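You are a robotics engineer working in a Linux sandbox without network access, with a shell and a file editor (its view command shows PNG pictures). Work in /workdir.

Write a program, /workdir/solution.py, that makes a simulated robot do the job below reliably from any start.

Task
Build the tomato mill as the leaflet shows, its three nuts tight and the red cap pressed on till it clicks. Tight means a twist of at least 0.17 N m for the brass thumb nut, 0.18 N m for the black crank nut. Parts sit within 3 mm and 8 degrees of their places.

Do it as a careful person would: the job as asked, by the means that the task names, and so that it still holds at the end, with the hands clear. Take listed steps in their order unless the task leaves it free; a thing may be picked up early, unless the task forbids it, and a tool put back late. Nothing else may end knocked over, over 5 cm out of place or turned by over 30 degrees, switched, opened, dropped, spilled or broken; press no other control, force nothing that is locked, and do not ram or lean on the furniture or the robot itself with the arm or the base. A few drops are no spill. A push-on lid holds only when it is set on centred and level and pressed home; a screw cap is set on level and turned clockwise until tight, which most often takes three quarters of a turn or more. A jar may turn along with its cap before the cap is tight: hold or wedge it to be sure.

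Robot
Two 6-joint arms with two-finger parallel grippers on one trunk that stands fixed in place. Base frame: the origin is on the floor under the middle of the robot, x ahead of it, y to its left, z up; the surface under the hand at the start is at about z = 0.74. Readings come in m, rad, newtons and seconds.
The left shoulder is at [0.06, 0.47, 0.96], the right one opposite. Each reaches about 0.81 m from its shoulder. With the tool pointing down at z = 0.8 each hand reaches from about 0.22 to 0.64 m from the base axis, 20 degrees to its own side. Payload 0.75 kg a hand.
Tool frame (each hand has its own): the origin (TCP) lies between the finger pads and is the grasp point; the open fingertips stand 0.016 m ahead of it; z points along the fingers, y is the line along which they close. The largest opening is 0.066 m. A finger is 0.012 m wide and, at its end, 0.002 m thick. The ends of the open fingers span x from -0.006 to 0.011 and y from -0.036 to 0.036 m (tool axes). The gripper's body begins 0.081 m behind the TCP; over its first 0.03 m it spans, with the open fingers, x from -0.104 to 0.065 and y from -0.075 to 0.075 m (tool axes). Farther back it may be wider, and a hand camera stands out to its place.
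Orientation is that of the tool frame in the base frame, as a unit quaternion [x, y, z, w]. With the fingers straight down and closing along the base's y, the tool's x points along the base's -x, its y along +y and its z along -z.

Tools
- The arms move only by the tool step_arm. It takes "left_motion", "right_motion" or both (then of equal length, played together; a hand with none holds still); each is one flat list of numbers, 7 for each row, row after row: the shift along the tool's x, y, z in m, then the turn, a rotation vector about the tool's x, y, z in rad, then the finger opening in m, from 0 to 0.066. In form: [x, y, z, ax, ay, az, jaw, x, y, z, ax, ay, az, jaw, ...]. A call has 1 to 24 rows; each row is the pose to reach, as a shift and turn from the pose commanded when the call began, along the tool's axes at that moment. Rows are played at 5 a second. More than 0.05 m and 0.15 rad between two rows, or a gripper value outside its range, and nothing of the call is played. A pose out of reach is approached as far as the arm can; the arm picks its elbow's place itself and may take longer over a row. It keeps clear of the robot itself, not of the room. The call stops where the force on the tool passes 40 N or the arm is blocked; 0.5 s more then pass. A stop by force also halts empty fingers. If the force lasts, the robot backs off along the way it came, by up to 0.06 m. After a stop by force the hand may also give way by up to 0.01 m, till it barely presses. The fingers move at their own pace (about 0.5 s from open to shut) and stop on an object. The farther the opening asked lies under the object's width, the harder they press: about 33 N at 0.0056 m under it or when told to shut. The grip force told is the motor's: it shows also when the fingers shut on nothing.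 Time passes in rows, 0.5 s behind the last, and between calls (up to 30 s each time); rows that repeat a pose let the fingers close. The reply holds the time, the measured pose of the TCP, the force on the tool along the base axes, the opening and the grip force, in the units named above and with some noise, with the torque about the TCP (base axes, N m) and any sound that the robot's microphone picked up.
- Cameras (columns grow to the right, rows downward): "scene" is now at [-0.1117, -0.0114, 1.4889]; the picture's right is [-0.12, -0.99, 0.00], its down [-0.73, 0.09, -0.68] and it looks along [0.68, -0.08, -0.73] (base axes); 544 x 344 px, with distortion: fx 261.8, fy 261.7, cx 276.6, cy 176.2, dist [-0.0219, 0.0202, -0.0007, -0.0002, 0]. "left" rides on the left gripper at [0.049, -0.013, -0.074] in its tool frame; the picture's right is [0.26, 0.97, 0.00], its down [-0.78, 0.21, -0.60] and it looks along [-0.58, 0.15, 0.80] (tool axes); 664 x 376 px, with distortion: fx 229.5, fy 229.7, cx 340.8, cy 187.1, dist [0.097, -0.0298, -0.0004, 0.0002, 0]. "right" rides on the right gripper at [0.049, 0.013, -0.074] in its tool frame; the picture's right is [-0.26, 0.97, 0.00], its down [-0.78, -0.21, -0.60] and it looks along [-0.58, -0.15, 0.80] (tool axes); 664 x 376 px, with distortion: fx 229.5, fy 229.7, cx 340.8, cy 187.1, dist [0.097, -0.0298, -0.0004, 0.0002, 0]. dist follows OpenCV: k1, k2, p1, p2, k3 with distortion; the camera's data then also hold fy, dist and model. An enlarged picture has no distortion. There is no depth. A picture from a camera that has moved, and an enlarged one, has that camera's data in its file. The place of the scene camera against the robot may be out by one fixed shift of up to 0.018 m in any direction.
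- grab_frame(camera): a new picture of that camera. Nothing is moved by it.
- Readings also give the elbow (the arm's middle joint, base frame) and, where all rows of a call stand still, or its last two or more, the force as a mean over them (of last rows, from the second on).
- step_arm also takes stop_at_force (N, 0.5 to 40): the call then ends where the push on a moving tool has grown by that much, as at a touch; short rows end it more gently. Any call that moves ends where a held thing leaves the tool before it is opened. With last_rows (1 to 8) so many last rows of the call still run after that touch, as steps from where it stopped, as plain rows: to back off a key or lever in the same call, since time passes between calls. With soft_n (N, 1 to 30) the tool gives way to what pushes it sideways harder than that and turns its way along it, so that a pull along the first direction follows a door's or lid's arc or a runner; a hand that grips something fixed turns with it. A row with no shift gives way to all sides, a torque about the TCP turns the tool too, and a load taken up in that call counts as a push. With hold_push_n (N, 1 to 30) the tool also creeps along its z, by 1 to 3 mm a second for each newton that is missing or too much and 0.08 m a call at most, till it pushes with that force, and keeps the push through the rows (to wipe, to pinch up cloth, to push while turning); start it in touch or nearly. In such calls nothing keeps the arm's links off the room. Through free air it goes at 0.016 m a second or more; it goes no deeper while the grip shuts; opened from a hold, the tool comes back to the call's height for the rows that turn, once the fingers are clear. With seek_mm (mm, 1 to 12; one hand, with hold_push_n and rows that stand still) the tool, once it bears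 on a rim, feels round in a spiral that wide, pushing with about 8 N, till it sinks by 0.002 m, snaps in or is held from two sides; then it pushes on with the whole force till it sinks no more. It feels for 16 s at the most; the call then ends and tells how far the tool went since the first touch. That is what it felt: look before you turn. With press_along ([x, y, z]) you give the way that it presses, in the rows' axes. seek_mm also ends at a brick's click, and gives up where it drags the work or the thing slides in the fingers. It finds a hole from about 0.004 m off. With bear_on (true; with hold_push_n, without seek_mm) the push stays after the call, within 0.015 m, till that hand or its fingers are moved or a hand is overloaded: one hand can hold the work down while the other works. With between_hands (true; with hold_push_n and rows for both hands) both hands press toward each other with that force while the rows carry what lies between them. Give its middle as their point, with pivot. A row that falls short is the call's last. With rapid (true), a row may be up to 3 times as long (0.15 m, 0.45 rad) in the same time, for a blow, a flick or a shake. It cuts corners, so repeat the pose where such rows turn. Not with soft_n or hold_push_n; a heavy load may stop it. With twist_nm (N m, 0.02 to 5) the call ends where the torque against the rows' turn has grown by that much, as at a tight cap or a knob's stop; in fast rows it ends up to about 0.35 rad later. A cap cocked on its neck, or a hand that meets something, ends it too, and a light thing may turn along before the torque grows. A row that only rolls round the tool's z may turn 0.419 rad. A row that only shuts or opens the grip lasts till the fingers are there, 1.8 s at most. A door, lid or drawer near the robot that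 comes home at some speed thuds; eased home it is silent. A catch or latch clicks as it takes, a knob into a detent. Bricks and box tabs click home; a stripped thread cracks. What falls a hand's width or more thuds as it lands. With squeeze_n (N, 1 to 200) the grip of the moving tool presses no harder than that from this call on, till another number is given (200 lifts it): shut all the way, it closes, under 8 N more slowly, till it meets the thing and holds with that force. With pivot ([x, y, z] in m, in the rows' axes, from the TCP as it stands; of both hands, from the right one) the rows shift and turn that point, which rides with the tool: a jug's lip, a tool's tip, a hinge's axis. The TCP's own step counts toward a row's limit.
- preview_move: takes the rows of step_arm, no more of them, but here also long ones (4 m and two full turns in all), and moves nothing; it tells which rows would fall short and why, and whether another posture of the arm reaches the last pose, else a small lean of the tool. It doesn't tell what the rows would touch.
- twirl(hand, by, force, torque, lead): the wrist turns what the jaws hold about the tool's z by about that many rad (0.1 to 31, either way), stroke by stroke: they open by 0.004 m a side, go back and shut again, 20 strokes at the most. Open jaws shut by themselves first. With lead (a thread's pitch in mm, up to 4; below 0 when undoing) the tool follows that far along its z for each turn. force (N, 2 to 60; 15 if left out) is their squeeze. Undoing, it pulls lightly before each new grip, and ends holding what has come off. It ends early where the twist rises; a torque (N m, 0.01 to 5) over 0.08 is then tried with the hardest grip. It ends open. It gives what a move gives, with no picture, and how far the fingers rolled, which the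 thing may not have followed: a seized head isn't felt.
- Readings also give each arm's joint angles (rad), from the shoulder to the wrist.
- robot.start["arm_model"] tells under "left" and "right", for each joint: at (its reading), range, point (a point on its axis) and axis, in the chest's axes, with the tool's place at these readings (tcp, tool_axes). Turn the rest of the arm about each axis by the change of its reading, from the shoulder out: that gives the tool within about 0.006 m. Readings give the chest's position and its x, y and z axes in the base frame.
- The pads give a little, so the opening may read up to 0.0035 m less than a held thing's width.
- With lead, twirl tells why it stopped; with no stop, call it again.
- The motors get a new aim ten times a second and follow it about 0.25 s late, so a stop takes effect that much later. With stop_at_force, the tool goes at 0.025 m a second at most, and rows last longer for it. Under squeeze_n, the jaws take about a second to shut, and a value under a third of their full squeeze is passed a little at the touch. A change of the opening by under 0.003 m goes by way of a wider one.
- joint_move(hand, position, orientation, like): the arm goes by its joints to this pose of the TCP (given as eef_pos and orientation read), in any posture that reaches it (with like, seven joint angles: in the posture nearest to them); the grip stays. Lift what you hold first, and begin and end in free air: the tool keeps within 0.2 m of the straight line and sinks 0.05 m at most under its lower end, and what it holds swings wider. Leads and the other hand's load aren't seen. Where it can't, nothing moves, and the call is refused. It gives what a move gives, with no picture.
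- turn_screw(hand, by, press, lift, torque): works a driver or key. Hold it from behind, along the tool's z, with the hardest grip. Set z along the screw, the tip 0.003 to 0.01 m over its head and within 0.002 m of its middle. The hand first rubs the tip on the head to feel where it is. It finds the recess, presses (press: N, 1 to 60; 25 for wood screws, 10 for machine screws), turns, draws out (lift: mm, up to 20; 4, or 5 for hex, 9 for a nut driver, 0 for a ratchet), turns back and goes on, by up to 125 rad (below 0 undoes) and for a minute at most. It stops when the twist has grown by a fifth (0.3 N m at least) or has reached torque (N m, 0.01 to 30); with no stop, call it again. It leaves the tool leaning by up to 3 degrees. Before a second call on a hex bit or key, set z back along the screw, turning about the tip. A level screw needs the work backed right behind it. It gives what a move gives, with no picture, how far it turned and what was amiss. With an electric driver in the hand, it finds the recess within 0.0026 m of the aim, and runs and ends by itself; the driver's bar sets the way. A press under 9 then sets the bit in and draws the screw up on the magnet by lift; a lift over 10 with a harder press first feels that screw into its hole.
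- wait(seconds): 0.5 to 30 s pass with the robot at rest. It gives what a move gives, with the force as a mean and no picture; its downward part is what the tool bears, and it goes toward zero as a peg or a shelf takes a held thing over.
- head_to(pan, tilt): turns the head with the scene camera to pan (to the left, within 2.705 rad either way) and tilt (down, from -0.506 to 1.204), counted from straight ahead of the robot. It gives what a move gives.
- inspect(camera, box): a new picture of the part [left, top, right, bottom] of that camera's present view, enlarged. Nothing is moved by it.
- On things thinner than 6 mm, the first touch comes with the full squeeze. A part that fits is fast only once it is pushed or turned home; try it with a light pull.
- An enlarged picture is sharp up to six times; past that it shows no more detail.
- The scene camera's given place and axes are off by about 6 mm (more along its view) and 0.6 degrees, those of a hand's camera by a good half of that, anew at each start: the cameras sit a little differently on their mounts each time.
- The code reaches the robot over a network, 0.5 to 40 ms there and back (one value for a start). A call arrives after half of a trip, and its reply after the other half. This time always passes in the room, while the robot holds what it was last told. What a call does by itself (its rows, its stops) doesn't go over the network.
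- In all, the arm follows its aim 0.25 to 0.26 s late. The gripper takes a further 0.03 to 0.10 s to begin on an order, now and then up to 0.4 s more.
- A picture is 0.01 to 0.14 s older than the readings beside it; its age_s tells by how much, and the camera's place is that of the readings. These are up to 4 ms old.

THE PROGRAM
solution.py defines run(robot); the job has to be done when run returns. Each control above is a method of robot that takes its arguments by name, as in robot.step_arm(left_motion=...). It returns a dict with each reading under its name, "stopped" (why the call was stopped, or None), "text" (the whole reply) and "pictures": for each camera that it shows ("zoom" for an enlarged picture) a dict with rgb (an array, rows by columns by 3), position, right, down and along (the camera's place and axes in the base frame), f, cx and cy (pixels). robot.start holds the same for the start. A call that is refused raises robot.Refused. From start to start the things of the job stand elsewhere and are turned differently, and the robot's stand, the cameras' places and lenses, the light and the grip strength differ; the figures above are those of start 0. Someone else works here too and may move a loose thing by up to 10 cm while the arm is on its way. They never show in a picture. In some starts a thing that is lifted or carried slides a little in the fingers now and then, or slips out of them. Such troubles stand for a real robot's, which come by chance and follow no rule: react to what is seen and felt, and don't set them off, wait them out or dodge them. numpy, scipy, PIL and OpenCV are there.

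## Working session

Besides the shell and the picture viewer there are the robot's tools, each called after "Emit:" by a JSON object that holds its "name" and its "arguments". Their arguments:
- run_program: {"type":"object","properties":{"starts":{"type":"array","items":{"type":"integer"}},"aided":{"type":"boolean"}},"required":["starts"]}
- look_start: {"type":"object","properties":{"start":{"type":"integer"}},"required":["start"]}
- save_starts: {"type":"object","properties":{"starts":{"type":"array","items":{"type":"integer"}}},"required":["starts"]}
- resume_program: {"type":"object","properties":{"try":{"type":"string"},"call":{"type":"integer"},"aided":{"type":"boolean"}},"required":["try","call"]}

Start 0 reads:
clock: 0.0
left_eef_pos: [0.2748, 0.091, 1.0637]
left_orientation: [0.003, 1.0, 0.009, -0.005]
left_contact_force: [-0.3, 0.4, -1.3]
left_ft_torque: [0.0, 0.04, -0.01]
left_opening: 0.066
left_grip_force: 0.1
left_joint angles: [1.056, 0.284, 0.0, 1.178, 0.002, 1.7, 1.049]
left_elbow: [0.1299, 0.3469, 1.2312]
right_eef_pos: [0.2638, -0.1195, 1.0863]
right_orientation: [-0.002, 1.0, -0.01, -0.004]
right_contact_force: [-0.1, -0.7, 0.0]
right_ft_torque: [0.0, 0.01, -0.01]
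right_opening: 0.066
right_grip_force: 0.1
right_joint angles: [1.045, 0.182, 0.0, 1.251, -0.002, 1.731, 1.04]
right_elbow: [0.1171, -0.3731, 1.2441]
chest position: [0.0, -0.0001, 0.96]
chest axes: [[1.0, 0.0, 0.0], [0.0, 1.0, 0.0], [0.0, 0.0, 1.0]]
head pan, tilt: [-0.12, 0.819]
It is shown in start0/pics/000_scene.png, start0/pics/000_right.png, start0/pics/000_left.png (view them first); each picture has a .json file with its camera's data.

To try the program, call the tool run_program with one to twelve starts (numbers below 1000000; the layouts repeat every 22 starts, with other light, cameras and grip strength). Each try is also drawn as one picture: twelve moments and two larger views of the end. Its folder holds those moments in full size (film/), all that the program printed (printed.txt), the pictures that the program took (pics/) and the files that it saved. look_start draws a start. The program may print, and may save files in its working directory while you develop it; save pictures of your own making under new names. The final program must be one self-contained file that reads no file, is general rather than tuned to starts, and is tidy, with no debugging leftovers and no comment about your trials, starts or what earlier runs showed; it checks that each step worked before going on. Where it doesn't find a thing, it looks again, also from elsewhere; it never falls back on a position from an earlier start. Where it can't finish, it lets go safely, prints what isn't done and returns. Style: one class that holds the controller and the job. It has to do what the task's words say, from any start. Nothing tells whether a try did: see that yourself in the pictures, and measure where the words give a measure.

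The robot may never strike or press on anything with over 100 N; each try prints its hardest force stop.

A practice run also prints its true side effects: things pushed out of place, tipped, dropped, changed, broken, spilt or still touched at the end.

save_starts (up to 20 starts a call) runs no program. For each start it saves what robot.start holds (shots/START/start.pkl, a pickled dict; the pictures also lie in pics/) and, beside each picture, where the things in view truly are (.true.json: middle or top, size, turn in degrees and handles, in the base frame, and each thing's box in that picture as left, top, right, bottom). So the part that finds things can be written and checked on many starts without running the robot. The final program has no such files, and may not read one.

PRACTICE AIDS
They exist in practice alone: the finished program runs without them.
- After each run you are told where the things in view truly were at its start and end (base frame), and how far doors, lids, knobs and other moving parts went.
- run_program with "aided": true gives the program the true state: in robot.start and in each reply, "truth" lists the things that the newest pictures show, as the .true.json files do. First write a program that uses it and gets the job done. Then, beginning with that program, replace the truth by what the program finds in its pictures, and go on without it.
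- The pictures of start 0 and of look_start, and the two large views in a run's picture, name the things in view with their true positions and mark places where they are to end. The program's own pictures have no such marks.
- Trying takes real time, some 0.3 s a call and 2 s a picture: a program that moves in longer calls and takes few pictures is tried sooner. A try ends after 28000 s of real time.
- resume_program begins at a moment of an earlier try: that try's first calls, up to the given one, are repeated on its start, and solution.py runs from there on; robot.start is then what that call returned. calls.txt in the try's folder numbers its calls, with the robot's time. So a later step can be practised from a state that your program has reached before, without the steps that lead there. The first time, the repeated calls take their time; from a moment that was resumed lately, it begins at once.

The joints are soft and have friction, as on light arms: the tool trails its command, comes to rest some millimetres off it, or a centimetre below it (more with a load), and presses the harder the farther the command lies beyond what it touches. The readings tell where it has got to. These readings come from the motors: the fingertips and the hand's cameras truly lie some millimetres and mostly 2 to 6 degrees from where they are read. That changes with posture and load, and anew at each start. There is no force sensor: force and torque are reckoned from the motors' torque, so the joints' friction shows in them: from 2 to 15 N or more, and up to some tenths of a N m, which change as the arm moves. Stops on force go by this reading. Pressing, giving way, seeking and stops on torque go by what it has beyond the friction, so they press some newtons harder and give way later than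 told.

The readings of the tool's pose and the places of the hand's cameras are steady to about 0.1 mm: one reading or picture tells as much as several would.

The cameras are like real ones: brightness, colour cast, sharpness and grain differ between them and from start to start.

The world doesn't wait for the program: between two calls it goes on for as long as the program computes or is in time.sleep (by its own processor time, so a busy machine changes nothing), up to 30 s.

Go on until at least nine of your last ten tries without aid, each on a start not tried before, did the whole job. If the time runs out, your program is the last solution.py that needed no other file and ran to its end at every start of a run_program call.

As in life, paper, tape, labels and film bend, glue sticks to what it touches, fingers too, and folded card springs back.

```bash
cd /workdir && ls -laR . | head -50 && cat start0/pics/*.json && nproc && free -g && python3 -c "import sys, numpy, scipy, cv2, PIL; print(sys.version, numpy.__version__, scipy.__version__, cv2.__version__, PIL.__version__)"
```

```text
.:
total 16
drwxr-xr-x  4 agent agent 4096 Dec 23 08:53 .
drwxr-xr-x 22 root  root  4096 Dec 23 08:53 ..
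drwxr-xr-x  2 agent agent 4096 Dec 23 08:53 pics
drwxr-xr-x  3 agent agent 4096 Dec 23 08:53 start0

./pics:
total 8
drwxr-xr-x 2 agent agent 4096 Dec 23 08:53 .
drwxr-xr-x 4 agent agent 4096 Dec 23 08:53 ..

./start0:
total 12
drwxr-xr-x 3 agent agent 4096 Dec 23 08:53 .
drwxr-xr-x 4 agent agent 4096 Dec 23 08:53 ..
drwxr-xr-x 2 agent agent 4096 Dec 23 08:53 pics

./start0/pics:
total 1000
drwxr-xr-x 2 agent agent   4096 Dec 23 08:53 .
drwxr-xr-x 3 agent agent   4096 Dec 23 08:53 ..
-rw-r--r-- 1 agent agent    275 Jan  1  1970 000_left.json
-rw-r--r-- 1 agent agent 345016 Jan  1  1970 000_left.png
-rw-r--r-- 1 agent agent    276 Jan  1  1970 000_right.json
-rw-r--r-- 1 agent agent 388331 Jan  1  1970 000_right.png
-rw-r--r-- 1 agent agent    280 Jan  1  1970 000_scene.json
-rw-r--r-- 1 agent agent 264836 Jan  1  1970 000_scene.png
{"position": [0.2268, 0.0772, 1.1378], "right": [-0.251, 0.9678, 0.0206], "down": [0.7833, 0.1905, 0.5917], "along": [0.5687, 0.1646, -0.8058], "f": 229.5, "cx": 340.8, "cy": 187.1, "fy": 229.7, "dist": [0.097, -0.0298, -0.0004, 0.0002, 0], "model": "radial", "age_s": 0.089}{"position": [0.2158, -0.1056, 1.1593], "right": [0.2531, 0.9672, -0.02], "down": [0.782, -0.1924, 0.5927], "along": [0.5695, -0.1657, -0.8051], "f": 229.5, "cx": 340.8, "cy": 187.1, "fy": 229.7, "dist": [0.097, -0.0298, -0.0004, 0.0002, 0], "model": "radial", "age_s": 0.092}{"position": [-0.1117, -0.0114, 1.4889], "right": [-0.1193, -0.9929, 0.0], "down": [-0.7252, 0.0872, -0.683], "along": [0.6781, -0.0815, -0.7304], "f": 261.8, "cx": 276.6, "cy": 176.2, "fy": 261.7, "dist": [-0.0219, 0.0202, -0.0007, -0.0002, 0], "model": "radial", "age_s": 0.106}2
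               total        used        free      shared  buff/cache   available
Mem:               3           0           3           0           0           3
Swap:              0           0           0
3.13.15 (main, Aug  5 2026, 12:25:43) [GCC 15.3.0] 2.3.5 1.16.1 4.12.0 12.3.0
```

View /workdir/start0/pics/000_scene.png

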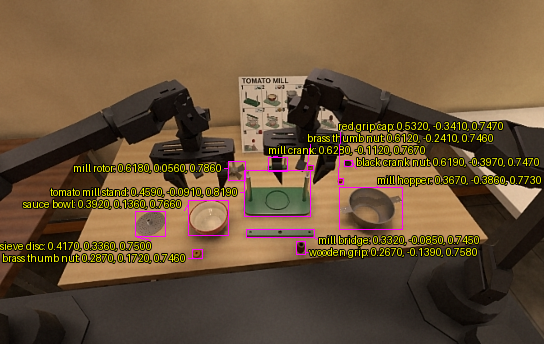

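View /workdir/start0/pics/000_right.png

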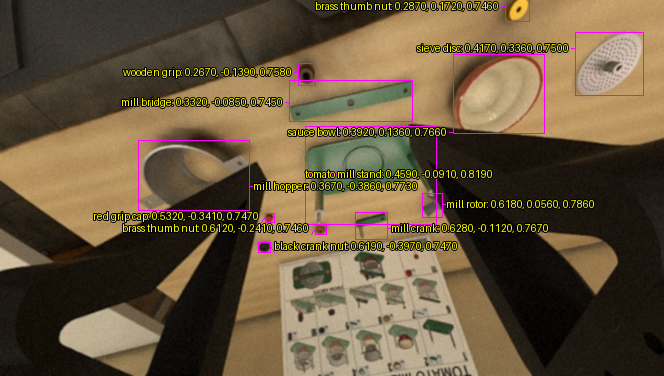

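View /workdir/start0/pics/000_left.png

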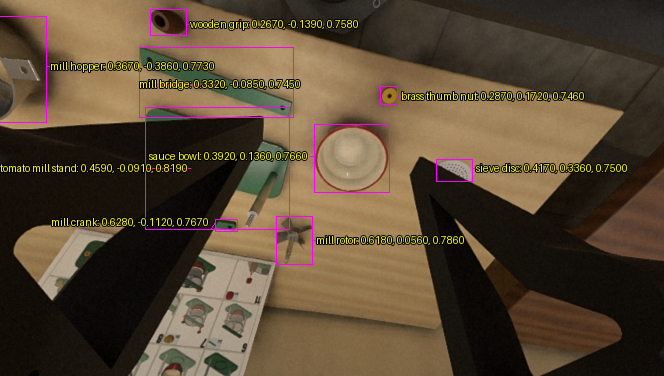

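Emit:
{"name": "save_starts", "arguments": {"starts": [0,1,2,3,4,5,6,7,8,9,10,11,12,13,14,15,16,17,18,19]}}

```text
shots/0: start.pkl, pics/000_scene.true.json, pics/000_right.true.json, pics/000_left.true.json
shots/1: start.pkl, pics/000_scene.true.json, pics/000_right.true.json, pics/000_left.true.json
shots/2: start.pkl, pics/000_scene.true.json, pics/000_right.true.json, pics/000_left.true.json
shots/3: start.pkl, pics/000_scene.true.json, pics/000_right.true.json, pics/000_left.true.json
shots/4: start.pkl, pics/000_scene.true.json, pics/000_right.true.json, pics/000_left.true.json
shots/5: start.pkl, pics/000_scene.true.json, pics/000_right.true.json, pics/000_left.true.json
shots/6: start.pkl, pics/000_scene.true.json, pics/000_right.true.json, pics/000_left.true.json
shots/7: start.pkl, pics/000_scene.true.json, pics/000_right.true.json, pics/000_left.true.json
shots/8: start.pkl, pics/000_scene.true.json, pics/000_right.true.json, pics/000_left.true.json
shots/9: start.pkl, pics/000_scene.true.json, pics/000_right.true.json, pics/000_left.true.json
shots/10: start.pkl, pics/000_scene.true.json, pics/000_right.true.json, pics/000_left.true.json
shots/11: start.pkl, pics/000_scene.true.json, pics/000_right.true.json, pics/000_left.true.json
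shots/12: start.pkl, pics/000_scene.true.json, pics/000_right.true.json, pics/000_left.true.json
shots/13: start.pkl, pics/000_scene.true.json, pics/000_right.true.json, pics/000_left.true.json
shots/14: start.pkl, pics/000_scene.true.json, pics/000_right.true.json, pics/000_left.true.json
shots/15: start.pkl, pics/000_scene.true.json, pics/000_right.true.json, pics/000_left.true.json
shots/16: start.pkl, pics/000_scene.true.json, pics/000_right.true.json, pics/000_left.true.json
shots/17: start.pkl, pics/000_scene.true.json, pics/000_right.true.json, pics/000_left.true.json
shots/18: start.pkl, pics/000_scene.true.json, pics/000_right.true.json, pics/000_left.true.json
shots/19: start.pkl, pics/000_scene.true.json, pics/000_right.true.json, pics/000_left.true.json
```

Emit:
{"name": "look_start", "arguments": {"start": 1}}

```text
clock: 0.0
left_eef_pos: [0.3492, 0.0472, 0.9573]
left_orientation: [0.002, 1.0, 0.011, -0.007]
left_contact_force: [0.0, -0.3, -0.2]
left_ft_torque: [-0.02, -0.01, 0.0]
left_opening: 0.066
left_grip_force: 0.2
left_joint angles: [0.97, 0.597, 0.0, 1.035, 0.002, 1.536, 0.965]
left_elbow: [0.183, 0.2901, 1.1751]
right_eef_pos: [0.392, -0.3065, 0.9903]
right_orientation: [-0.001, 1.0, -0.004, -0.009]
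right_contact_force: [0.3, 0.0, -0.4]
right_ft_torque: [-0.01, -0.01, 0.01]
right_opening: 0.066
right_grip_force: 0.1
right_joint angles: [0.457, 0.072, 0.0, 1.717, 0.0, 1.374, 0.454]
right_elbow: [0.1329, -0.4341, 1.2549]
chest position: [-0.0001, -0.0, 0.9602]
chest axes: [[1.0, 0.0, 0.0], [0.0, 1.0, 0.0], [0.0, 0.0, 1.0]]
head pan, tilt: [0.045, 1.035]
pictures: runs/002_start1/pics/000_scene.png, runs/002_start1/pics/000_right.png, runs/002_start1/pics/000_left.png
```

```bash
cd /workdir && ls -R shots/0 runs && python3 -c "
import json,pickle
d=json.load(open('shots/0/pics/000_scene.true.json'))
print(json.dumps(d,indent=0)[:6000].replace('\n',' '))
s=pickle.load(open('shots/0/start.pkl','rb'))
for k,v in s.items():
    if k=='pictures':
        for c,p in v.items(): print(c,{a:(b if a!='rgb' else b.shape) for a,b in p.items()})
    else: print(k,repr(v))
"
```

```text
runs:
002_start1

runs/002_start1:
pics

runs/002_start1/pics:
000_left.json
000_left.png
000_right.json
000_right.png
000_scene.json
000_scene.png

shots/0:
pics
start.pkl

shots/0/pics:
000_left.json
000_left.png
000_left.true.json
000_right.json
000_right.png
000_right.true.json
000_scene.json
000_scene.png
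000_scene.true.json
{ "time_s": 0.0, "things": [ { "name": "tomato mill stand", "centre": [ 0.459, -0.091, 0.819 ], "size": [ 0.23, 0.12, 0.158 ], "yaw": -96.0, "tilt": 0, "foot_top_z": [ 0.74, 0.898 ], "box": [ 244, 170, 310, 216 ] }, { "name": "sauce bowl", "centre": [ 0.392, 0.136, 0.766 ], "size": [ 0.122, 0.119, 0.053 ], "yaw": -88.0, "tilt": 0, "foot_top_z": [ 0.74, 0.793 ], "box": [ 188, 200, 228, 235 ] }, { "name": "mill hopper", "centre": [ 0.367, -0.386, 0.773 ], "size": [ 0.212, 0.148, 0.066 ], "yaw": -83.0, "tilt": 0, "foot_top_z": [ 0.74, 0.806 ], "box": [ 339, 187, 402, 229 ] }, { "name": "sieve disc", "centre": [ 0.417, 0.336, 0.75 ], "size": [ 0.094, 0.094, 0.02 ], "yaw": 123.0, "tilt": 0, "foot_top_z": [ 0.74, 0.76 ], "box": [ 135, 211, 165, 236 ] }, { "name": "mill rotor", "centre": [ 0.618, 0.056, 0.786 ], "size": [ 0.086, 0.086, 0.092 ], "yaw": -159.0, "tilt": 0, "foot_top_z": [ 0.74, 0.832 ], "box": [ 228, 161, 245, 180 ] }, { "name": "mill bridge", "centre": [ 0.332, -0.085, 0.745 ], "size": [ 0.212, 0.024, 0.01 ], "yaw": -96.0, "tilt": 0, "foot_top_z": [ 0.74, 0.75 ], "box": [ 246, 229, 314, 237 ] }, { "name": "mill crank", "centre": [ 0.628, -0.112, 0.767 ], "size": [ 0.079, 0.02, 0.055 ], "yaw": -90.0, "tilt": 0, "foot_top_z": [ 0.74, 0.795 ], "box": [ 268, 157, 287, 171 ] }, { "name": "wooden grip", "centre": [ 0.267, -0.139, 0.758 ], "size": [ 0.026, 0.026, 0.036 ], "yaw": -94.0, "tilt": 0, "foot_top_z": [ 0.74, 0.776 ], "box": [ 296, 241, 305, 254 ] }, { "name": "brass thumb nut", "centre": [ 0.287, 0.172, 0.746 ], "size": [ 0.025, 0.025, 0.013 ], "yaw": 144.0, "tilt": 0, "foot_top_z": [ 0.74, 0.753 ], "box": [ 192, 249, 202, 258 ] }, { "name": "brass thumb nut", "centre": [ 0.612, -0.241, 0.746 ], "size": [ 0.025, 0.025, 0.013 ], "yaw": -87.0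, "tilt": 0, "foot_top_z": [ 0.74, 0.753 ], "box": [ 307, 165, 313, 170 ] }, { "name": "black crank nut", "centre": [ 0.619, -0.397, 0.747 ], "size": [ 0.028, 0.028, 0.014 ], "yaw": 97.0, "tilt": 0, "foot_top_z": [ 0.74, 0.754 ], "box": [ 344, 160, 352, 166 ] }, { "name": "red grip cap", "centre": [ 0.532, -0.341, 0.747 ], "size": [ 0.018, 0.018, 0.014 ], "yaw": 61.0, "tilt": 0, "foot_top_z": [ 0.74, 0.754 ], "box": [ 338, 178, 343, 184 ] } ] }
stopped None
text 'clock: 0.0\nleft_eef_pos: [0.2748, 0.091, 1.0637]\nleft_orientation: [0.003, 1.0, 0.009, -0.005]\nleft_contact_force: [-0.3, 0.4, -1.3]\nleft_ft_torque: [0.0, 0.04, -0.01]\nleft_opening: 0.066\nleft_grip_force: 0.1\nleft_joint angles: [1.056, 0.284, 0.0, 1.178, 0.002, 1.7, 1.049]\nleft_elbow: [0.1299, 0.3469, 1.2312]\nright_eef_pos: [0.2638, -0.1195, 1.0863]\nright_orientation: [-0.002, 1.0, -0.01, -0.004]\nright_contact_force: [-0.1, -0.7, 0.0]\nright_ft_torque: [0.0, 0.01, -0.01]\nright_opening: 0.066\nright_grip_force: 0.1\nright_joint angles: [1.045, 0.182, 0.0, 1.251, -0.002, 1.731, 1.04]\nright_elbow: [0.1171, -0.3731, 1.2441]\nchest position: [0.0, -0.0001, 0.96]\nchest axes: [[1.0, 0.0, 0.0], [0.0, 1.0, 0.0], [0.0, 0.0, 1.0]]\nhead pan, tilt: [-0.12, 0.819]'
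clock 0.0
left_eef_pos [0.2748, 0.091, 1.0637]
left_orientation [0.003, 1.0, 0.009, -0.005]
left_contact_force [-0.3, 0.4, -1.3]
left_ft_torque [0.0, 0.04, -0.01]
left_opening 0.066
left_grip_force 0.1
left_joint angles [1.056, 0.284, 0.0, 1.178, 0.002, 1.7, 1.049]
left_elbow [0.1299, 0.3469, 1.2312]
right_eef_pos [0.2638, -0.1195, 1.0863]
right_orientation [-0.002, 1.0, -0.01, -0.004]
right_contact_force [-0.1, -0.7, 0.0]
right_ft_torque [0.0, 0.01, -0.01]
right_opening 0.066
right_grip_force 0.1
right_joint angles [1.045, 0.182, 0.0, 1.251, -0.002, 1.731, 1.04]
right_elbow [0.1171, -0.3731, 1.2441]
chest position [0.0, -0.0001, 0.96]
chest axes [[1.0, 0.0, 0.0], [0.0, 1.0, 0.0], [0.0, 0.0, 1.0]]
head pan, tilt [-0.12, 0.819]
scene {'position': array([-0.1117, -0.0114,  1.4889]), 'right': array([-0.1193, -0.9929,  0.    ]), 'down': array([-0.7252,  0.0872, -0.683 ]), 'along': array([ 0.6781, -0.0815, -0.7304]), 'f': 261.8, 'cx': 276.6, 'cy': 176.2, 'fy': 261.7, 'dist': array([-0.0219,  0.0202, -0.0007, -0.0002,  0.    ]), 'model': 'radial', 'age_s': 0.106, 'rgb': (344, 544, 3)}
right {'position': array([ 0.2158, -0.1056,  1.1593]), 'right': array([ 0.2531,  0.9672, -0.02  ]), 'down': array([ 0.782 , -0.1924,  0.5927]), 'along': array([ 0.5695, -0.1657, -0.8051]), 'f': 229.5, 'cx': 340.8, 'cy': 187.1, 'fy': 229.7, 'dist': array([ 0.097 , -0.0298, -0.0004,  0.0002,  0.    ]), 'model': 'radial', 'age_s': 0.092, 'rgb': (376, 664, 3)}
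left {'position': array([0.2268, 0.0772, 1.1378]), 'right': array([-0.251 ,  0.9678,  0.0206]), 'down': array([0.7833, 0.1905, 0.5917]), 'along': array([ 0.5687,  0.1646, -0.8058]), 'f': 229.5, 'cx': 340.8, 'cy': 187.1, 'fy': 229.7, 'dist': array([ 0.097 , -0.0298, -0.0004,  0.0002,  0.    ]), 'model': 'radial', 'age_s': 0.089, 'rgb': (376, 664, 3)}
arm_model {'left': {'at': [1.05523, 0.28466, 0.0, 1.17845, 0.00105, 1.69908, 1.04929], 'range': [[-3.05433, 3.05433], [-1.81514, 1.22173], [0.0, 0.0], [0.03491, 3.10669], [-3.05433, 3.05433], [-1.8326, 2.19911], [-3.05433, 3.05433]], 'point': [[0.06, 0.47, -0.048], [0.06, 0.47, 0.0], [0.06, 0.47, 0.0], [0.1297, 0.347, 0.2712], [0.2278, 0.174, 0.2927], [0.2768, 0.0875, 0.3034], [0.2756, 0.0893, 0.1987]], 'axis': [[0.0, 0.0, -1.0], [0.87, 0.4931, 0.0], [0.0, 0.0, 0.0], [0.87, 0.4931, 0.0], [-0.4902, 0.8649, -0.1075], [0.87, 0.493, -0.001], [0.0111, -0.0175, 0.9998]], 'slides': [False, False, False, False, False, False, False], 'tcp': [0.2747, 0.091, 0.1037], 'tool_axes': [[-0.9999, 0.0051, 0.0104], [0.0053, 0.9998, 0.0174], [-0.0103, 0.0175, -0.9998]]}, 'right': {'at': [1.04493, 0.18099, 0.0, 1.25105, -0.00087, 1.73084, 1.04109], 'range': [[-3.05433, 3.05433], [-1.81514, 1.22173], [0.0, 0.0], [0.03491, 3.10669], [-3.05433, 3.05433], [-1.8326, 2.19911], [-3.05433, 3.05433]], 'point': [[0.06, -0.47, -0.0481], [0.06, -0.47, 0.0], [0.06, -0.47, 0.0], [0.1165, -0.3726, 0.2844], [0.216, -0.2013, 0.3121], [0.2657, -0.1157, 0.3259], [0.2646, -0.1176, 0.2212]], 'axis': [[0.0, 0.0, 1.0], [-0.8649, 0.502, 0.0], [0.0, 0.0, 0.0], [-0.8649, 0.502, 0.0], [0.4972, 0.8565, 0.1384], [-0.8648, 0.5021, -0.0009], [-0.0099, -0.0188, -0.9998]], 'slides': [False, False, False, False, False, False, False], 'tcp': [0.2638, -0.1194, 0.1262], 'tool_axes':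 [[-1.0, -0.0028, 0.0092], [-0.003, 0.9998, -0.0188], [-0.0091, -0.0188, -0.9998]]}}
```

View /workdir/runs/002_start1/pics/000_scene.png

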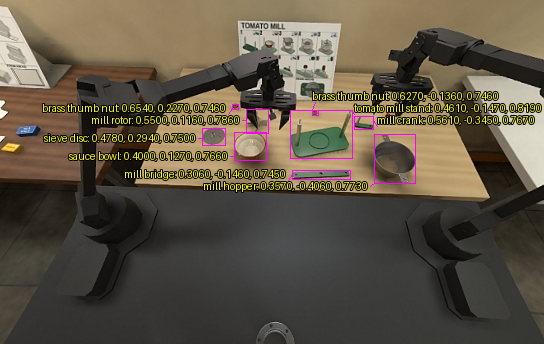

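```bash
cd /workdir && python3 -c "
import json,pickle
for s in range(20):
    T={}
    for c in ['scene','left','right']:
        d=json.load(open(f'shots/{s}/pics/000_{c}.true.json'))
        for t in d['things']:
            T[(t['name'],tuple(t['centre']))]=t
    st=pickle.load(open(f'shots/{s}/start.pkl','rb'))
    print('==',s,st['left_eef_pos'],st['right_eef_pos'],st['head pan, tilt'],st['pictures']['scene']['position'], st['pictures']['scene']['f'], st['pictures']['left']['f'])
    print('   '+'; '.join(f\"{t['name'].split()[-1] if 'nut' not in t['name'] else t['name'].split()[0]} {t['centre'][0]:.2f},{t['centre'][1]:.2f},{t['yaw']:.0f}\" + (f' tilt{t[\"tilt\"]}' if t['tilt'] else '') for t in T.values()), [t['foot_top_z'] for t in T.values()][0], [t['size'] for t in T.values()][0])
"
```

```text
== 0 [0.2748, 0.091, 1.0637] [0.2638, -0.1195, 1.0863] [-0.12, 0.819] [-0.1117 -0.0114  1.4889] 261.8 229.5
   stand 0.46,-0.09,-96; bowl 0.39,0.14,-88; hopper 0.37,-0.39,-83; disc 0.42,0.34,123; rotor 0.62,0.06,-159; bridge 0.33,-0.09,-96; crank 0.63,-0.11,-90; grip 0.27,-0.14,-94; brass 0.29,0.17,144; brass 0.61,-0.24,-87; black 0.62,-0.40,97; cap 0.53,-0.34,61 [0.74, 0.898] [0.23, 0.12, 0.158]
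== 1 [0.3492, 0.0472, 0.9573] [0.392, -0.3065, 0.9903] [0.045, 1.035] [-0.1274  0.0036  1.4699] 221.2 229.5
   stand 0.46,-0.15,-75; bowl 0.40,0.13,108; hopper 0.36,-0.41,8; disc 0.48,0.29,44; rotor 0.55,0.12,-97; bridge 0.31,-0.15,-85; crank 0.56,-0.34,82; grip 0.65,0.02,-61; brass 0.65,0.23,144; brass 0.63,-0.14,-52; black 0.64,-0.51,94; cap 0.63,-0.46,-169 [0.74, 0.898] [0.23, 0.12, 0.158]
== 2 [0.3676, 0.1983, 1.0082] [0.3377, -0.0996, 0.9925] [-0.112, 0.806] [-0.1108 -0.0109  1.4901] 246.2 229.5
   stand 0.46,-0.07,93; bowl 0.36,0.15,-85; hopper 0.39,-0.42,-92; disc 0.44,0.39,-43; rotor 0.48,0.14,-2; bridge 0.29,-0.12,-94; crank 0.60,-0.13,-47; grip 0.66,0.22,-171; brass 0.34,0.01,158; brass 0.58,-0.06,125; black 0.62,-0.37,16; cap 0.61,0.01,-70; leaflet 0.76,-0.11,-88 [0.74, 0.898] [0.23, 0.12, 0.158]
== 3 [0.2659, 0.1159, 1.0743] [0.3237, -0.141, 0.9967] [-0.152, 0.878] [-0.1161 -0.0138  1.4833] 260.1 229.5
   stand 0.45,-0.00,-95; bowl 0.33,0.29,-167; hopper 0.35,-0.35,-99; disc 0.59,0.34,-62; rotor 0.59,0.20,-168; bridge 0.31,-0.04,-101; crank 0.58,-0.21,-90; grip 0.58,0.07,-79; brass 0.42,0.46,-4; brass 0.39,-0.17,11; black 0.56,-0.00,-34; cap 0.53,-0.31,80 [0.74, 0.898] [0.23, 0.12, 0.158]
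== 4 [0.3284, 0.1308, 1.0102] [0.3565, -0.2166, 1.0029] [0.147, 0.719] [-0.106   0.015   1.4987] 220.8 229.5
   stand 0.47,-0.05,-82; bowl 0.52,0.18,171; hopper 0.38,-0.34,-88; disc 0.59,0.36,174; rotor 0.34,0.38,-117; bridge 0.30,0.03,-93; crank 0.59,-0.20,-106; grip 0.34,-0.11,158; brass 0.31,0.24,26; brass 0.63,-0.33,-25; black 0.55,-0.35,-107; leaflet 0.73,0.05,-94 [0.74, 0.898] [0.23, 0.12, 0.158]
== 5 [0.3143, 0.1647, 1.0527] [0.3309, -0.1205, 0.9957] [0.061, 0.977] [-0.1228  0.0052  1.4746] 237.2 229.5
   stand 0.47,0.04,89; bowl 0.38,0.28,117; hopper 0.35,-0.21,85; disc 0.48,0.49,41; rotor 0.56,0.30,-8; bridge 0.31,0.02,-63; crank 0.49,-0.34,36; grip 0.57,-0.17,29; brass 0.37,0.44,53; brass 0.68,-0.26,-131; black 0.51,-0.16,114; cap 0.60,-0.06,-156 [0.74, 0.898] [0.23, 0.12, 0.158]
== 6 [0.352, 0.0153, 0.9578] [0.3596, -0.2797, 0.9899] [-0.429, 0.97] [-0.1298 -0.0354  1.4752] 217.9 229.5
   stand 0.53,-0.20,-10; bowl 0.39,0.03,-121; hopper 0.31,-0.44,120; disc 0.56,0.27,164; rotor 0.56,0.06,-119; bridge 0.25,-0.09,-99; crank 0.61,-0.46,-50; grip 0.35,-0.13,93; brass 0.35,0.19,58; brass 0.34,-0.26,44; black 0.53,-0.59,-32; cap 0.54,-0.03,-177 [0.74, 0.898] [0.23, 0.12, 0.158]
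== 7 [0.3468, 0.0631, 0.9888] [0.3759, -0.2994, 1.0544] [-0.14, 0.93] [-0.1198 -0.0123  1.4787] 286.8 229.5
   stand 0.47,-0.13,0; bowl 0.31,0.20,-10; hopper 0.31,-0.47,-78; disc 0.46,0.26,26; rotor 0.46,0.04,138; bridge 0.25,-0.09,-104; crank 0.48,-0.26,-154; grip 0.55,0.08,39; brass 0.58,0.12,92; brass 0.38,-0.24,56; black 0.57,-0.56,-78; cap 0.45,-0.51,-84; leaflet 0.75,-0.08,-84 [0.74, 0.898] [0.23, 0.12, 0.158]
== 8 [0.4195, 0.2651, 0.9997] [0.3427, -0.0824, 1.0126] [0.195, 0.969] [-0.1236  0.0165  1.4753] 287.4 229.5
   stand 0.54,0.04,131; bowl 0.30,0.41,18; hopper 0.35,-0.19,-4; disc 0.47,0.48,53; rotor 0.41,0.27,81; bridge 0.28,0.11,-76; crank 0.35,-0.33,56; grip 0.51,0.33,-87; brass 0.62,0.38,-69; brass 0.33,-0.03,173; black 0.43,-0.38,-19; cap 0.45,0.19,22 [0.74, 0.898] [0.23, 0.12, 0.158]
== 9 [0.3203, 0.1504, 1.033] [0.3382, -0.0992, 1.0027] [0.248, 1.004] [-0.1273  0.0201  1.4723] 252.6 229.5
   stand 0.45,0.06,96; bowl 0.34,0.32,-63; hopper 0.40,-0.24,66; disc 0.50,0.31,-93; rotor 0.62,-0.01,31; bridge 0.35,0.03,-90; crank 0.69,-0.18,-146; grip 0.60,0.28,-99; brass 0.28,0.51,-75; brass 0.31,-0.02,56; black 0.60,-0.33,-71; cap 0.62,-0.42,-55 [0.74, 0.898] [0.23, 0.12, 0.158]
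== 10 [0.3419, 0.0885, 1.0062] [0.346, -0.234, 1.0855] [0.059, 0.784] [-0.1088  0.0057  1.4924] 216.3 229.5
   stand 0.43,-0.10,-11; bowl 0.30,0.18,179; hopper 0.29,-0.39,59; disc 0.42,0.38,-50; rotor 0.64,0.27,14; bridge 0.27,-0.02,-87; crank 0.55,-0.31,-117; grip 0.24,-0.18,-33; brass 0.57,0.04,-118; brass 0.58,-0.47,146; black 0.57,-0.22,49; cap 0.50,-0.30,-9 [0.74, 0.898] [0.23, 0.12, 0.158]
== 11 [0.3411, 0.0912, 1.0039] [0.3559, -0.2183, 1.0007] [-0.052, 0.843] [-0.1128 -0.0049  1.4866] 225.1 229.5
   stand 0.42,-0.20,179; bowl 0.41,0.07,97; hopper 0.30,-0.41,56; disc 0.36,0.27,141; rotor 0.57,0.02,-175; bridge 0.28,-0.15,-90; crank 0.60,-0.09,-108; grip 0.47,-0.29,-95; brass 0.26,0.07,-61; brass 0.40,-0.10,-44; black 0.41,-0.58,97 [0.74, 0.898] [0.23, 0.12, 0.158]
== 12 [0.2646, 0.1193, 1.0765] [0.3135, -0.1635, 1.062] [-0.075, 0.915] [-0.118  -0.0068  1.4801] 263.0 229.5
   stand 0.42,-0.06,-84; bowl 0.28,0.15,175; hopper 0.38,-0.51,-14; disc 0.37,0.30,88; rotor 0.49,0.25,-171; bridge 0.24,-0.05,-97; crank 0.48,-0.26,-170; grip 0.58,-0.21,156; brass 0.28,0.31,119; brass 0.54,-0.09,76; black 0.30,-0.14,-113; cap 0.49,-0.32,-158 [0.74, 0.898] [0.23, 0.12, 0.158]
== 13 [0.3397, 0.2443, 1.05] [0.4013, -0.1098, 0.9587] [0.218, 0.843] [-0.1149  0.0205  1.4866] 245.0 229.5
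   stand 0.53,0.26,-150; bowl 0.31,0.25,101; hopper 0.39,-0.24,-60; disc 0.49,0.48,82; rotor 0.56,0.05,99; bridge 0.29,0.02,-76; crank 0.64,-0.10,-78; grip 0.33,0.36,101; brass 0.29,0.44,-41; brass 0.40,-0.44,-31; black 0.57,-0.28,-16; cap 0.61,-0.19,0 [0.74, 0.898] [0.23, 0.12, 0.158]
== 14 [0.3024, 0.1852, 1.0761] [0.3253, -0.137, 1.0419] [0.002, 0.796] [-1.0940e-01  2.0000e-04  1.4912e+00] 271.3 229.5
   stand 0.46,0.06,-90; bowl 0.34,0.31,162; hopper 0.43,-0.28,142; disc 0.46,0.49,177; rotor 0.50,0.26,-175; bridge 0.34,-0.04,-80; crank 0.63,-0.07,23; grip 0.58,0.07,-99; brass 0.61,0.27,69; brass 0.64,-0.28,-66; black 0.61,-0.14,92; cap 0.43,-0.13,-102 [0.74, 0.898] [0.23, 0.12, 0.158]
== 15 [0.3524, 0.0167, 0.9927] [0.4267, -0.3801, 1.0395] [-0.269, 0.927] [-0.1219 -0.0235  1.4789] 215.5 229.5
   stand 0.47,-0.17,-106; bowl 0.30,0.11,-158; hopper 0.41,-0.47,2; disc 0.47,0.12,-102; rotor 0.63,-0.13,113; bridge 0.33,-0.09,100; crank 0.61,-0.36,-95; grip 0.64,-0.24,49; brass 0.48,0.21,-69; brass 0.31,-0.27,122; black 0.39,-0.61,-27; cap 0.58,0.07,-108 [0.74, 0.898] [0.23, 0.12, 0.158]
== 16 [0.3883, 0.2346, 0.9912] [0.3276, -0.1304, 0.9847] [0.141, 1.105] [-0.1342  0.0104  1.4646] 219.4 229.5
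   stand 0.39,0.03,-89; bowl 0.28,0.29,91; hopper 0.30,-0.27,-86; disc 0.49,0.42,92; rotor 0.49,0.26,-59; bridge 0.24,0.10,-101; crank 0.47,-0.40,-100; grip 0.50,-0.12,-24; brass 0.34,0.39,-74; brass 0.59,0.10,120; black 0.56,-0.05,-136; cap 0.43,-0.20,107; leaflet 0.73,0.02,-91 [0.74, 0.898] [0.23, 0.12, 0.158]
== 17 [0.3266, 0.1362, 1.0322] [0.333, -0.1155, 1.0037] [-0.126, 0.909] [-0.118  -0.0113  1.4805] 228.9 229.5
   stand 0.46,-0.06,-88; bowl 0.44,0.17,-84; hopper 0.41,-0.52,-89; disc 0.60,0.27,-9; rotor 0.35,0.36,-116; bridge 0.35,-0.13,94; crank 0.60,-0.15,37; grip 0.57,0.06,-173; brass 0.50,0.31,-103; brass 0.56,0.16,40; black 0.58,-0.35,-108; cap 0.59,-0.04,12 [0.74, 0.898] [0.23, 0.12, 0.158]
== 18 [0.323, 0.1451, 1.0424] [0.3625, -0.2073, 1.0183] [0.23, 0.932] [-0.1214  0.02    1.4784] 218.0 229.5
   stand 0.40,0.05,-90; bowl 0.28,0.27,-172; hopper 0.33,-0.29,112; disc 0.30,0.47,-121; rotor 0.46,0.29,-88; bridge 0.26,0.04,-100; crank 0.57,-0.31,-70; grip 0.50,0.04,159; brass 0.55,0.25,0; brass 0.49,-0.34,-158; black 0.53,-0.03,-3; cap 0.51,-0.15,146; leaflet 0.71,-0.07,-92 [0.74, 0.898] [0.23, 0.12, 0.158]
== 19 [0.3818, 0.167, 0.9594] [0.3694, -0.1953, 1.0253] [-0.066, 0.834] [-0.1122 -0.0063  1.4874] 245.4 229.5
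   stand 0.45,-0.09,-88; bowl 0.34,0.17,-120; hopper 0.40,-0.47,100; disc 0.57,0.36,-134; rotor 0.58,0.21,-171; bridge 0.30,-0.14,-96; crank 0.60,0.05,157; grip 0.34,0.02,13; brass 0.61,-0.04,135; brass 0.58,-0.23,73; black 0.56,-0.45,-178; cap 0.49,-0.28,18 [0.74, 0.898] [0.23, 0.12, 0.158]
```

```bash
cd /workdir && cat > solution.py <<'EOF'
import numpy as np
from scipy.spatial.transform import Rotation as Ro
def run(robot):
    print([m for m in dir(robot) if not m.startswith('_')])
    r = robot.joint_move(hand='left', position=[0.25,0.42,1.05], orientation=[0,1,0,0])
    print(r['text']); print(r.keys())
    r = robot.joint_move(hand='right', position=[0.25,-0.42,1.05], orientation=[0,1,0,0])
    print(r['text'])
    r = robot.head_to(pan=-0.08, tilt=0.72)
    print(r['text'], r.get('pictures',{}).keys())
    r = robot.grab_frame(camera='scene')
    print(r['text'], r.keys())
    p = r['pictures']['scene']
    def proj(P):
        d=np.array(P)-p['position']; z=d@p['along']
        return p['cx']+p['f']*(d@p['right'])/z, p['cy']+p['f']*(d@p['down'])/z
    for P,w in [([0.78,-0.09,0.9],60),([0.78,-0.09,0.95],28),([0.78,-0.09,0.82],28),([0.46,-0.09,0.8],45),([0.37,-0.386,0.77],45),([0.4,0.23,0.77],50),([0.62,-0.03,0.77],40),([0.58,-0.33,0.77],40),([0.3,-0.1,0.77],45)]:
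        u,v=proj(P)
        r=robot.inspect(camera='scene', box=[int(u-w),int(v-w*0.75),int(u+w),int(v+w*0.75)])
        print(r['text'], {k:(v if k!='rgb' else v.shape) for k,v in r['pictures']['zoom'].items()})
EOF
```

```text
(no output)
```

Emit:
{"name": "run_program", "arguments": {"starts": [0]}}

```text
start 0: the program ran to its end; ended at 5 s after 13 calls; force stops 0; side effects: none; picture: runs/003_start0/film.png
truly, at the start (base frame, m): tomato mill stand middle [0.459, -0.091, 0.819], turned -96.0 degrees; sauce bowl middle [0.392, 0.136, 0.766], turned -88.0 degrees; mill hopper middle [0.367, -0.386, 0.773], turned -83.0 degrees; sieve disc middle [0.417, 0.336, 0.75], turned 123.0 degrees; mill rotor middle [0.618, 0.056, 0.786], turned -159.0 degrees; mill bridge middle [0.332, -0.085, 0.745], turned -96.0 degrees; mill crank middle [0.628, -0.112, 0.767], turned -90.0 degrees; wooden grip middle [0.267, -0.139, 0.758], turned -94.0 degrees; brass thumb nut middle [0.287, 0.172, 0.746], turned 144.0 degrees; brass thumb nut middle [0.612, -0.241, 0.746], turned -87.0 degrees; black crank nut middle [0.619, -0.397, 0.747], turned 97.0 degrees; red grip cap middle [0.532, -0.341, 0.747], turned 61.0 degrees
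truly, at the end (base frame, m): tomato mill stand middle [0.459, -0.091, 0.819], turned -96.0 degrees; sauce bowl middle [0.392, 0.136, 0.766], turned -88.0 degrees; mill hopper middle [0.367, -0.386, 0.773], turned -83.0 degrees; sieve disc middle [0.417, 0.336, 0.75], turned 123.0 degrees; mill rotor middle [0.618, 0.056, 0.786], turned -159.0 degrees; mill bridge middle [0.332, -0.085, 0.745], turned -96.0 degrees; mill crank middle [0.628, -0.112, 0.767], turned -90.0 degrees; wooden grip middle [0.267, -0.139, 0.758], turned -94.0 degrees; brass thumb nut middle [0.287, 0.172, 0.746], turned 144.0 degrees; brass thumb nut middle [0.612, -0.241, 0.746], turned -87.0 degrees; black crank nut middle [0.619, -0.397, 0.747], turned 97.0 degrees; red grip cap middle [0.532, -0.341, 0.747], turned 61.0 degrees
y': 307.9, 'age_s': 0.099, 'rgb': (346, 544, 3)}
8.21 times; it has an f, cx and cy of its own {'position': array([-0.1054, -0.008 ,  1.4984]), 'right': array([-0.0791, -0.9969,  0.    ]), 'down': array([-0.6592,  0.0523, -0.7502]), 'along': array([ 0.7478, -0.0593, -0.6612]), 'f': 2148.7, 'cx': 251.9, 'cy': 544.1, 'age_s': 0.106, 'rgb': (346, 544, 3)}
8.22 times; it has an f, cx and cy of its own {'position': array([-0.1054, -0.008 ,  1.4984]), 'right': array([-0.0791, -0.9969,  0.    ]), 'down': array([-0.6591,  0.0523, -0.7502]), 'along': array([ 0.7478, -0.0593, -0.6612]), 'f': 2153.0, 'cx': 252.2, 'cy': 330.5, 'age_s': 0.112, 'rgb': (346, 544, 3)}
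5.06 times; it has an f, cx and cy of its own {'position': array([-0.1054, -0.008 ,  1.4984]), 'right': array([-0.0791, -0.9969,  0.    ]), 'down': array([-0.6591,  0.0523, -0.7502]), 'along': array([ 0.7479, -0.0593, -0.6612]), 'f': 1325.1, 'cx': 219.0, 'cy': -44.8, 'age_s': 0.085, 'rgb': (346, 544, 3)}
5.10 times; it has an f, cx and cy of its own {'position': array([-0.1054, -0.008 ,  1.4984]), 'right': array([-0.0791, -0.9969,  0.    ]), 'down': array([-0.6591,  0.0523, -0.7502]), 'along': array([ 0.7479, -0.0593, -0.6612]), 'f': 1336.4, 'cx': -253.5, 'cy': -157.7, 'age_s': 0.092, 'rgb': (346, 544, 3)}
4.56 times; it has an f, cx and cy of its own {'position': array([-0.1054, -0.008 ,  1.4984]), 'right': array([-0.0791, -0.9969,  0.    ]), 'down': array([-0.6591,  0.0523, -0.7502]), 'along': array([ 0.7479, -0.0593, -0.6612]), 'f': 1195.0, 'cx': 669.1, 'cy': -145.5, 'age_s': 0.099, 'rgb': (346, 544, 3)}
5.75 times; it has an f, cx and cy of its own {'position': array([-0.1054, -0.008 ,  1.4984]), 'right': array([-0.0791, -0.9969,  0.    ]), 'down': array([-0.6591,  0.0523, -0.7502]), 'along': array([ 0.7479, -0.0593, -0.6612]), 'f': 1505.3, 'cx': 327.2, 'cy': 75.8, 'age_s': 0.105, 'rgb': (346, 544, 3)}
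5.73 times; it has an f, cx and cy of its own {'position': array([-0.1054, -0.008 ,  1.4984]), 'right': array([-0.0791, -0.9969,  0.    ]), 'down': array([-0.6591,  0.0523, -0.7502]), 'along': array([ 0.7479, -0.0593, -0.6612]), 'f': 1501.2, 'cx': -121.8, 'cy': 58.6, 'age_s': 0.112, 'rgb': (346, 544, 3)}
5.10 times; it has an f, cx and cy of its own {'position': array([-0.1054, -0.008 ,  1.4984]), 'right': array([-0.0791, -0.9969,  0.    ]), 'down': array([-0.6591,  0.0523, -0.7502]), 'along': array([ 0.7479, -0.0593, -0.6612]), 'f': 1336.4, 'cx': 172.2, 'cy': -290.5, 'age_s': 0.085, 'rgb': (346, 544, 3)}
```

```bash
cd /workdir && ls -R runs/003_start0 && head -c 3000 runs/003_start0/printed.txt; cat runs/003_start0/calls.txt
```

```text
runs/003_start0:
calls.txt
film
film.png
pics
printed.txt
solution.py

runs/003_start0/film:
00_0s.png
01_0s.png
02_0s.png
03_5s.png
04_5s.png
05_5s.png
06_5s.png
07_5s.png
08_5s.png
09_5s.png
10_5s.png
11_5s.png

runs/003_start0/pics:
000_left.json
000_left.png
000_right.json
000_right.png
000_scene.json
000_scene.png
004_scene.json
004_scene.png
005_zoom.json
005_zoom.png
006_zoom.json
006_zoom.png
007_zoom.json
007_zoom.png
008_zoom.json
008_zoom.png
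009_zoom.json
009_zoom.png
010_zoom.json
010_zoom.png
011_zoom.json
011_zoom.png
012_zoom.json
012_zoom.png
013_zoom.json
013_zoom.png
['Refused', 'start']
clock: 1.8
left_eef_pos: [0.2506, 0.4196, 1.0482]
left_orientation: [0.001, 1.0, 0.003, -0.006]
left_contact_force: [2.2, -1.8, 1.7]
left_ft_torque: [0.06, 0.03, 0.07]
left_opening: 0.066
left_grip_force: 0.1
left_joint angles: [0.262, -0.529, 0.0, 2.103, -0.002, 1.581, 0.258]
left_elbow: [-0.0371, 0.496, 1.2492]
right_eef_pos: [0.2635, -0.12, 1.0864]
right_orientation: [-0.002, 1.0, -0.01, -0.005]
right_contact_force: [-0.6, -1.6, -0.6]
right_ft_torque: [0.04, 0.03, 0.0]
right_opening: 0.066
right_grip_force: 0.0
right_joint angles: [1.045, 0.182, 0.0, 1.251, -0.002, 1.735, 1.042]
right_elbow: [0.1171, -0.3731, 1.2441]
chest position: [0.0, -0.0001, 0.96]
chest axes: [[1.0, 0.0001, 0.0], [-0.0001, 1.0, 0.0], [0.0, 0.0, 1.0]]
head pan, tilt: [-0.12, 0.819]
dict_keys(['stopped', 'text', 'clock', 'left_eef_pos', 'left_orientation', 'left_contact_force', 'left_ft_torque', 'left_opening', 'left_grip_force', 'left_joint angles', 'left_elbow', 'right_eef_pos', 'right_orientation', 'right_contact_force', 'right_ft_torque', 'right_opening', 'right_grip_force', 'right_joint angles', 'right_elbow', 'chest position', 'chest axes', 'head pan, tilt', 'pictures'])
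clock: 3.5
left_eef_pos: [0.2502, 0.4195, 1.0478]
left_orientation: [0.001, 1.0, 0.003, -0.006]
left_contact_force: [2.0, -1.7, 1.8]
left_ft_torque: [0.07, 0.09, 0.07]
left_opening: 0.066
left_grip_force: 0.1
left_joint angles: [0.262, -0.531, 0.0, 2.107, -0.002, 1.58, 0.258]
left_elbow: [-0.0371, 0.496, 1.2492]
right_eef_pos: [0.2496, -0.4194, 1.0482]
right_orientation: [0.001, 1.0, -0.003, -0.006]
right_contact_force: [2.0, 1.0, 2.0]
right_ft_torque: [-0.04, 0.02, -0.01]
right_opening: 0.066
right_grip_force: 0.1
right_joint angles: [0.264, -0.532, 0.0, 2.105, -0.002, 1.581, 0.264]
right_elbow: [-0.038, -0.496, 1.2489]
chest position: [0.0, -0.0001, 0.96]
chest axes: [[1.0, -0.0001, 0.0], [0.0001, 1.0, 0.0], [0.0, 0.0, 1.0]]
head pan, tilt: [-0.12, 0.819]
clock: 4.6
left_eef_pos: [0.2501, 0.4196, 1.0477]
left_orientation: [0.001, 1.0, 0.003, -0.006]
left_contact_force: [1.3, -1.5, 1.7]
left_ft_torque: [0.05, 0.03, 0.06]
left_opening: 0.066
left_grip_force: 0.1
left_joint angles: [0.262, -0.531, 0.0, 2.107, -0.002, 1.58, 0.258]
left_elbow: [-0.0371, 0.496, 1.2492]
right_eef_pos: [0.2493, -0.4194, 1.0479]
right_orientation: [0.0, 1.0, -0.003, -0.006]
right_contact_force: [1.7, 1.9, 0.9]
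right_ft_torque: [-0.06, 0.04, -0.06]
right_opening: 0.066
right_grip_force: 0.0
right_joint angles: [0.262, -0.534, 0.0, 2.107, -0.002, 1.581, 0.262]
right_elbow: [-0.038, -0.496, 1.2489]
chest position: [0.0, -0.0001, 0.96]
chest axes: [[1.0, 0.0, 0.0], [0.0, 1.0, 0.0], [0.0, 0.0, 1.0]]
head pan, tilt: [-0.079, 0.723] dict_keys([])
taken dict_keys(['stopped', 'text', 'taken', 'pictures'])
3.83 times; it has an f, cx and cy of its own {'position': array([-0.1054, -0.008 ,  1.4984]), 'right': array([-0.0791, -0.9969,  0.    ]), 'down': array([-0.6592,  0.0523, -0.7502]), 'along': array([ 0.7478, -1 1.8 s joint_move
2 3.5 s joint_move
3 4.6 s head_to
4 4.6 s grab_frame
5 4.7 s inspect
6 4.7 s inspect
7 4.8 s inspect
8 4.8 s inspect
9 4.8 s inspect
10 4.9 s inspect
11 4.9 s inspect
12 5.0 s inspect
13 5.0 s inspect
```

View /workdir/runs/003_start0/film.png

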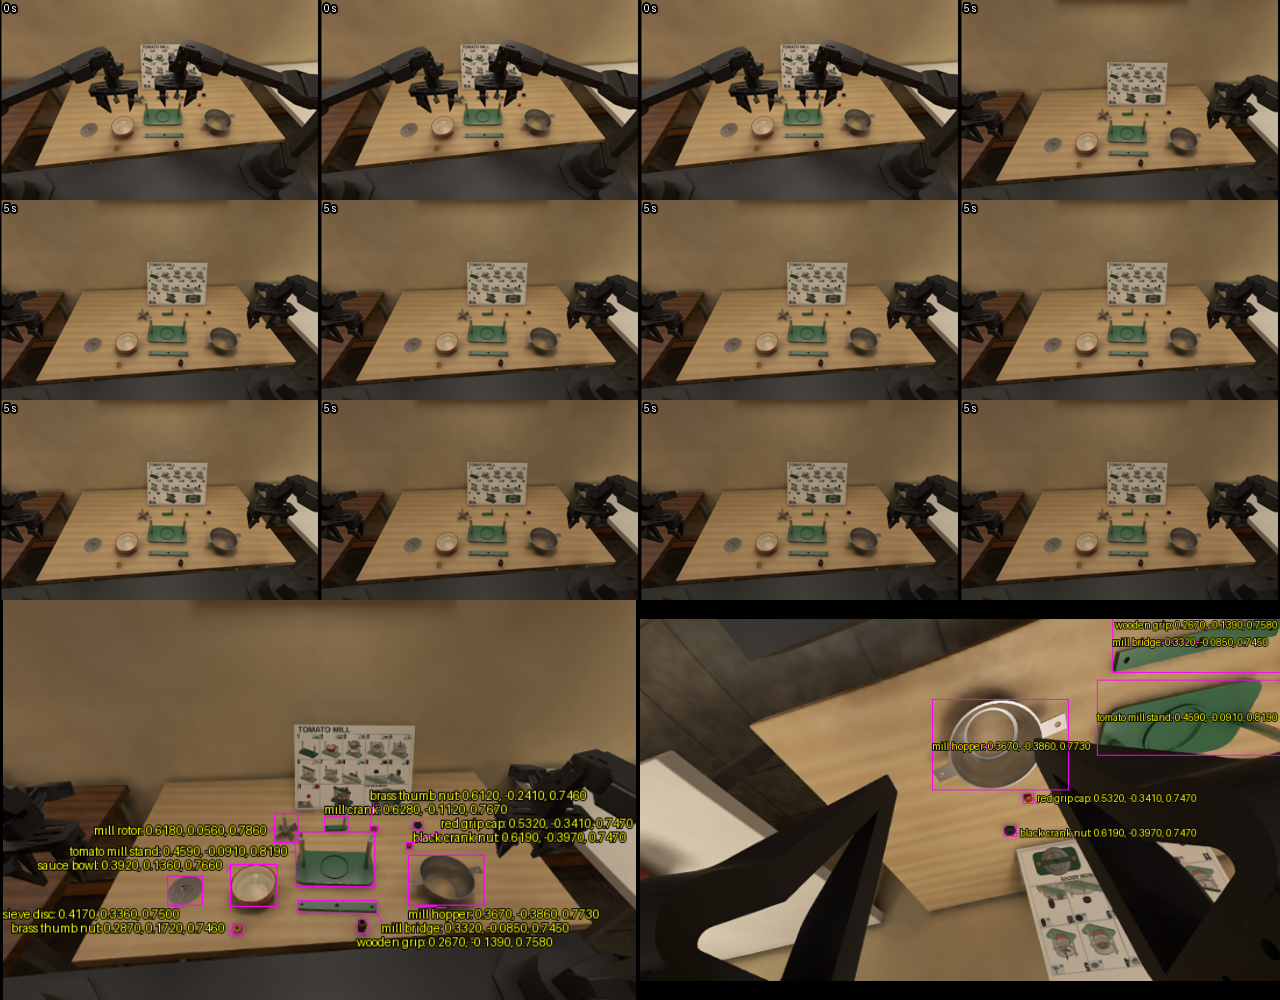

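```bash
cd /workdir && mkdir -p v && cat > mont.py <<'EOF'
import sys, cv2, numpy as np
def mont(files, out, cols=2, scale=1.0, label=True):
    ims=[cv2.imread(f) if isinstance(f,str) else f for f in files]
    ims=[cv2.resize(i,None,fx=scale,fy=scale,interpolation=cv2.INTER_CUBIC if scale>1 else cv2.INTER_AREA) for i in ims]
    h=max(i.shape[0] for i in ims); w=max(i.shape[1] for i in ims)
    rows=(len(ims)+cols-1)//cols
    M=np.zeros((rows*h,cols*w,3),np.uint8)
    for k,i in enumerate(ims):
        y,x=k//cols*h,k%cols*w
        M[y:y+i.shape[0],x:x+i.shape[1]]=i
        if label and isinstance(files[k],str): cv2.putText(M,files[k].split('/')[-1][:-4],(x+3,y+12),0,0.4,(0,255,255),1)
    cv2.imwrite(out,M)
if __name__=='__main__':
    mont(sys.argv[4:],sys.argv[1],int(sys.argv[2]),float(sys.argv[3]))
EOF
P=runs/003_start0/pics; python3 mont.py v/a.png 1 2 $P/006_zoom.png $P/007_zoom.png; python3 mont.py v/b.png 2 1.3 $P/008_zoom.png $P/009_zoom.png $P/010_zoom.png $P/011_zoom.png $P/012_zoom.png $P/013_zoom.png
```

```text
(no output)
```

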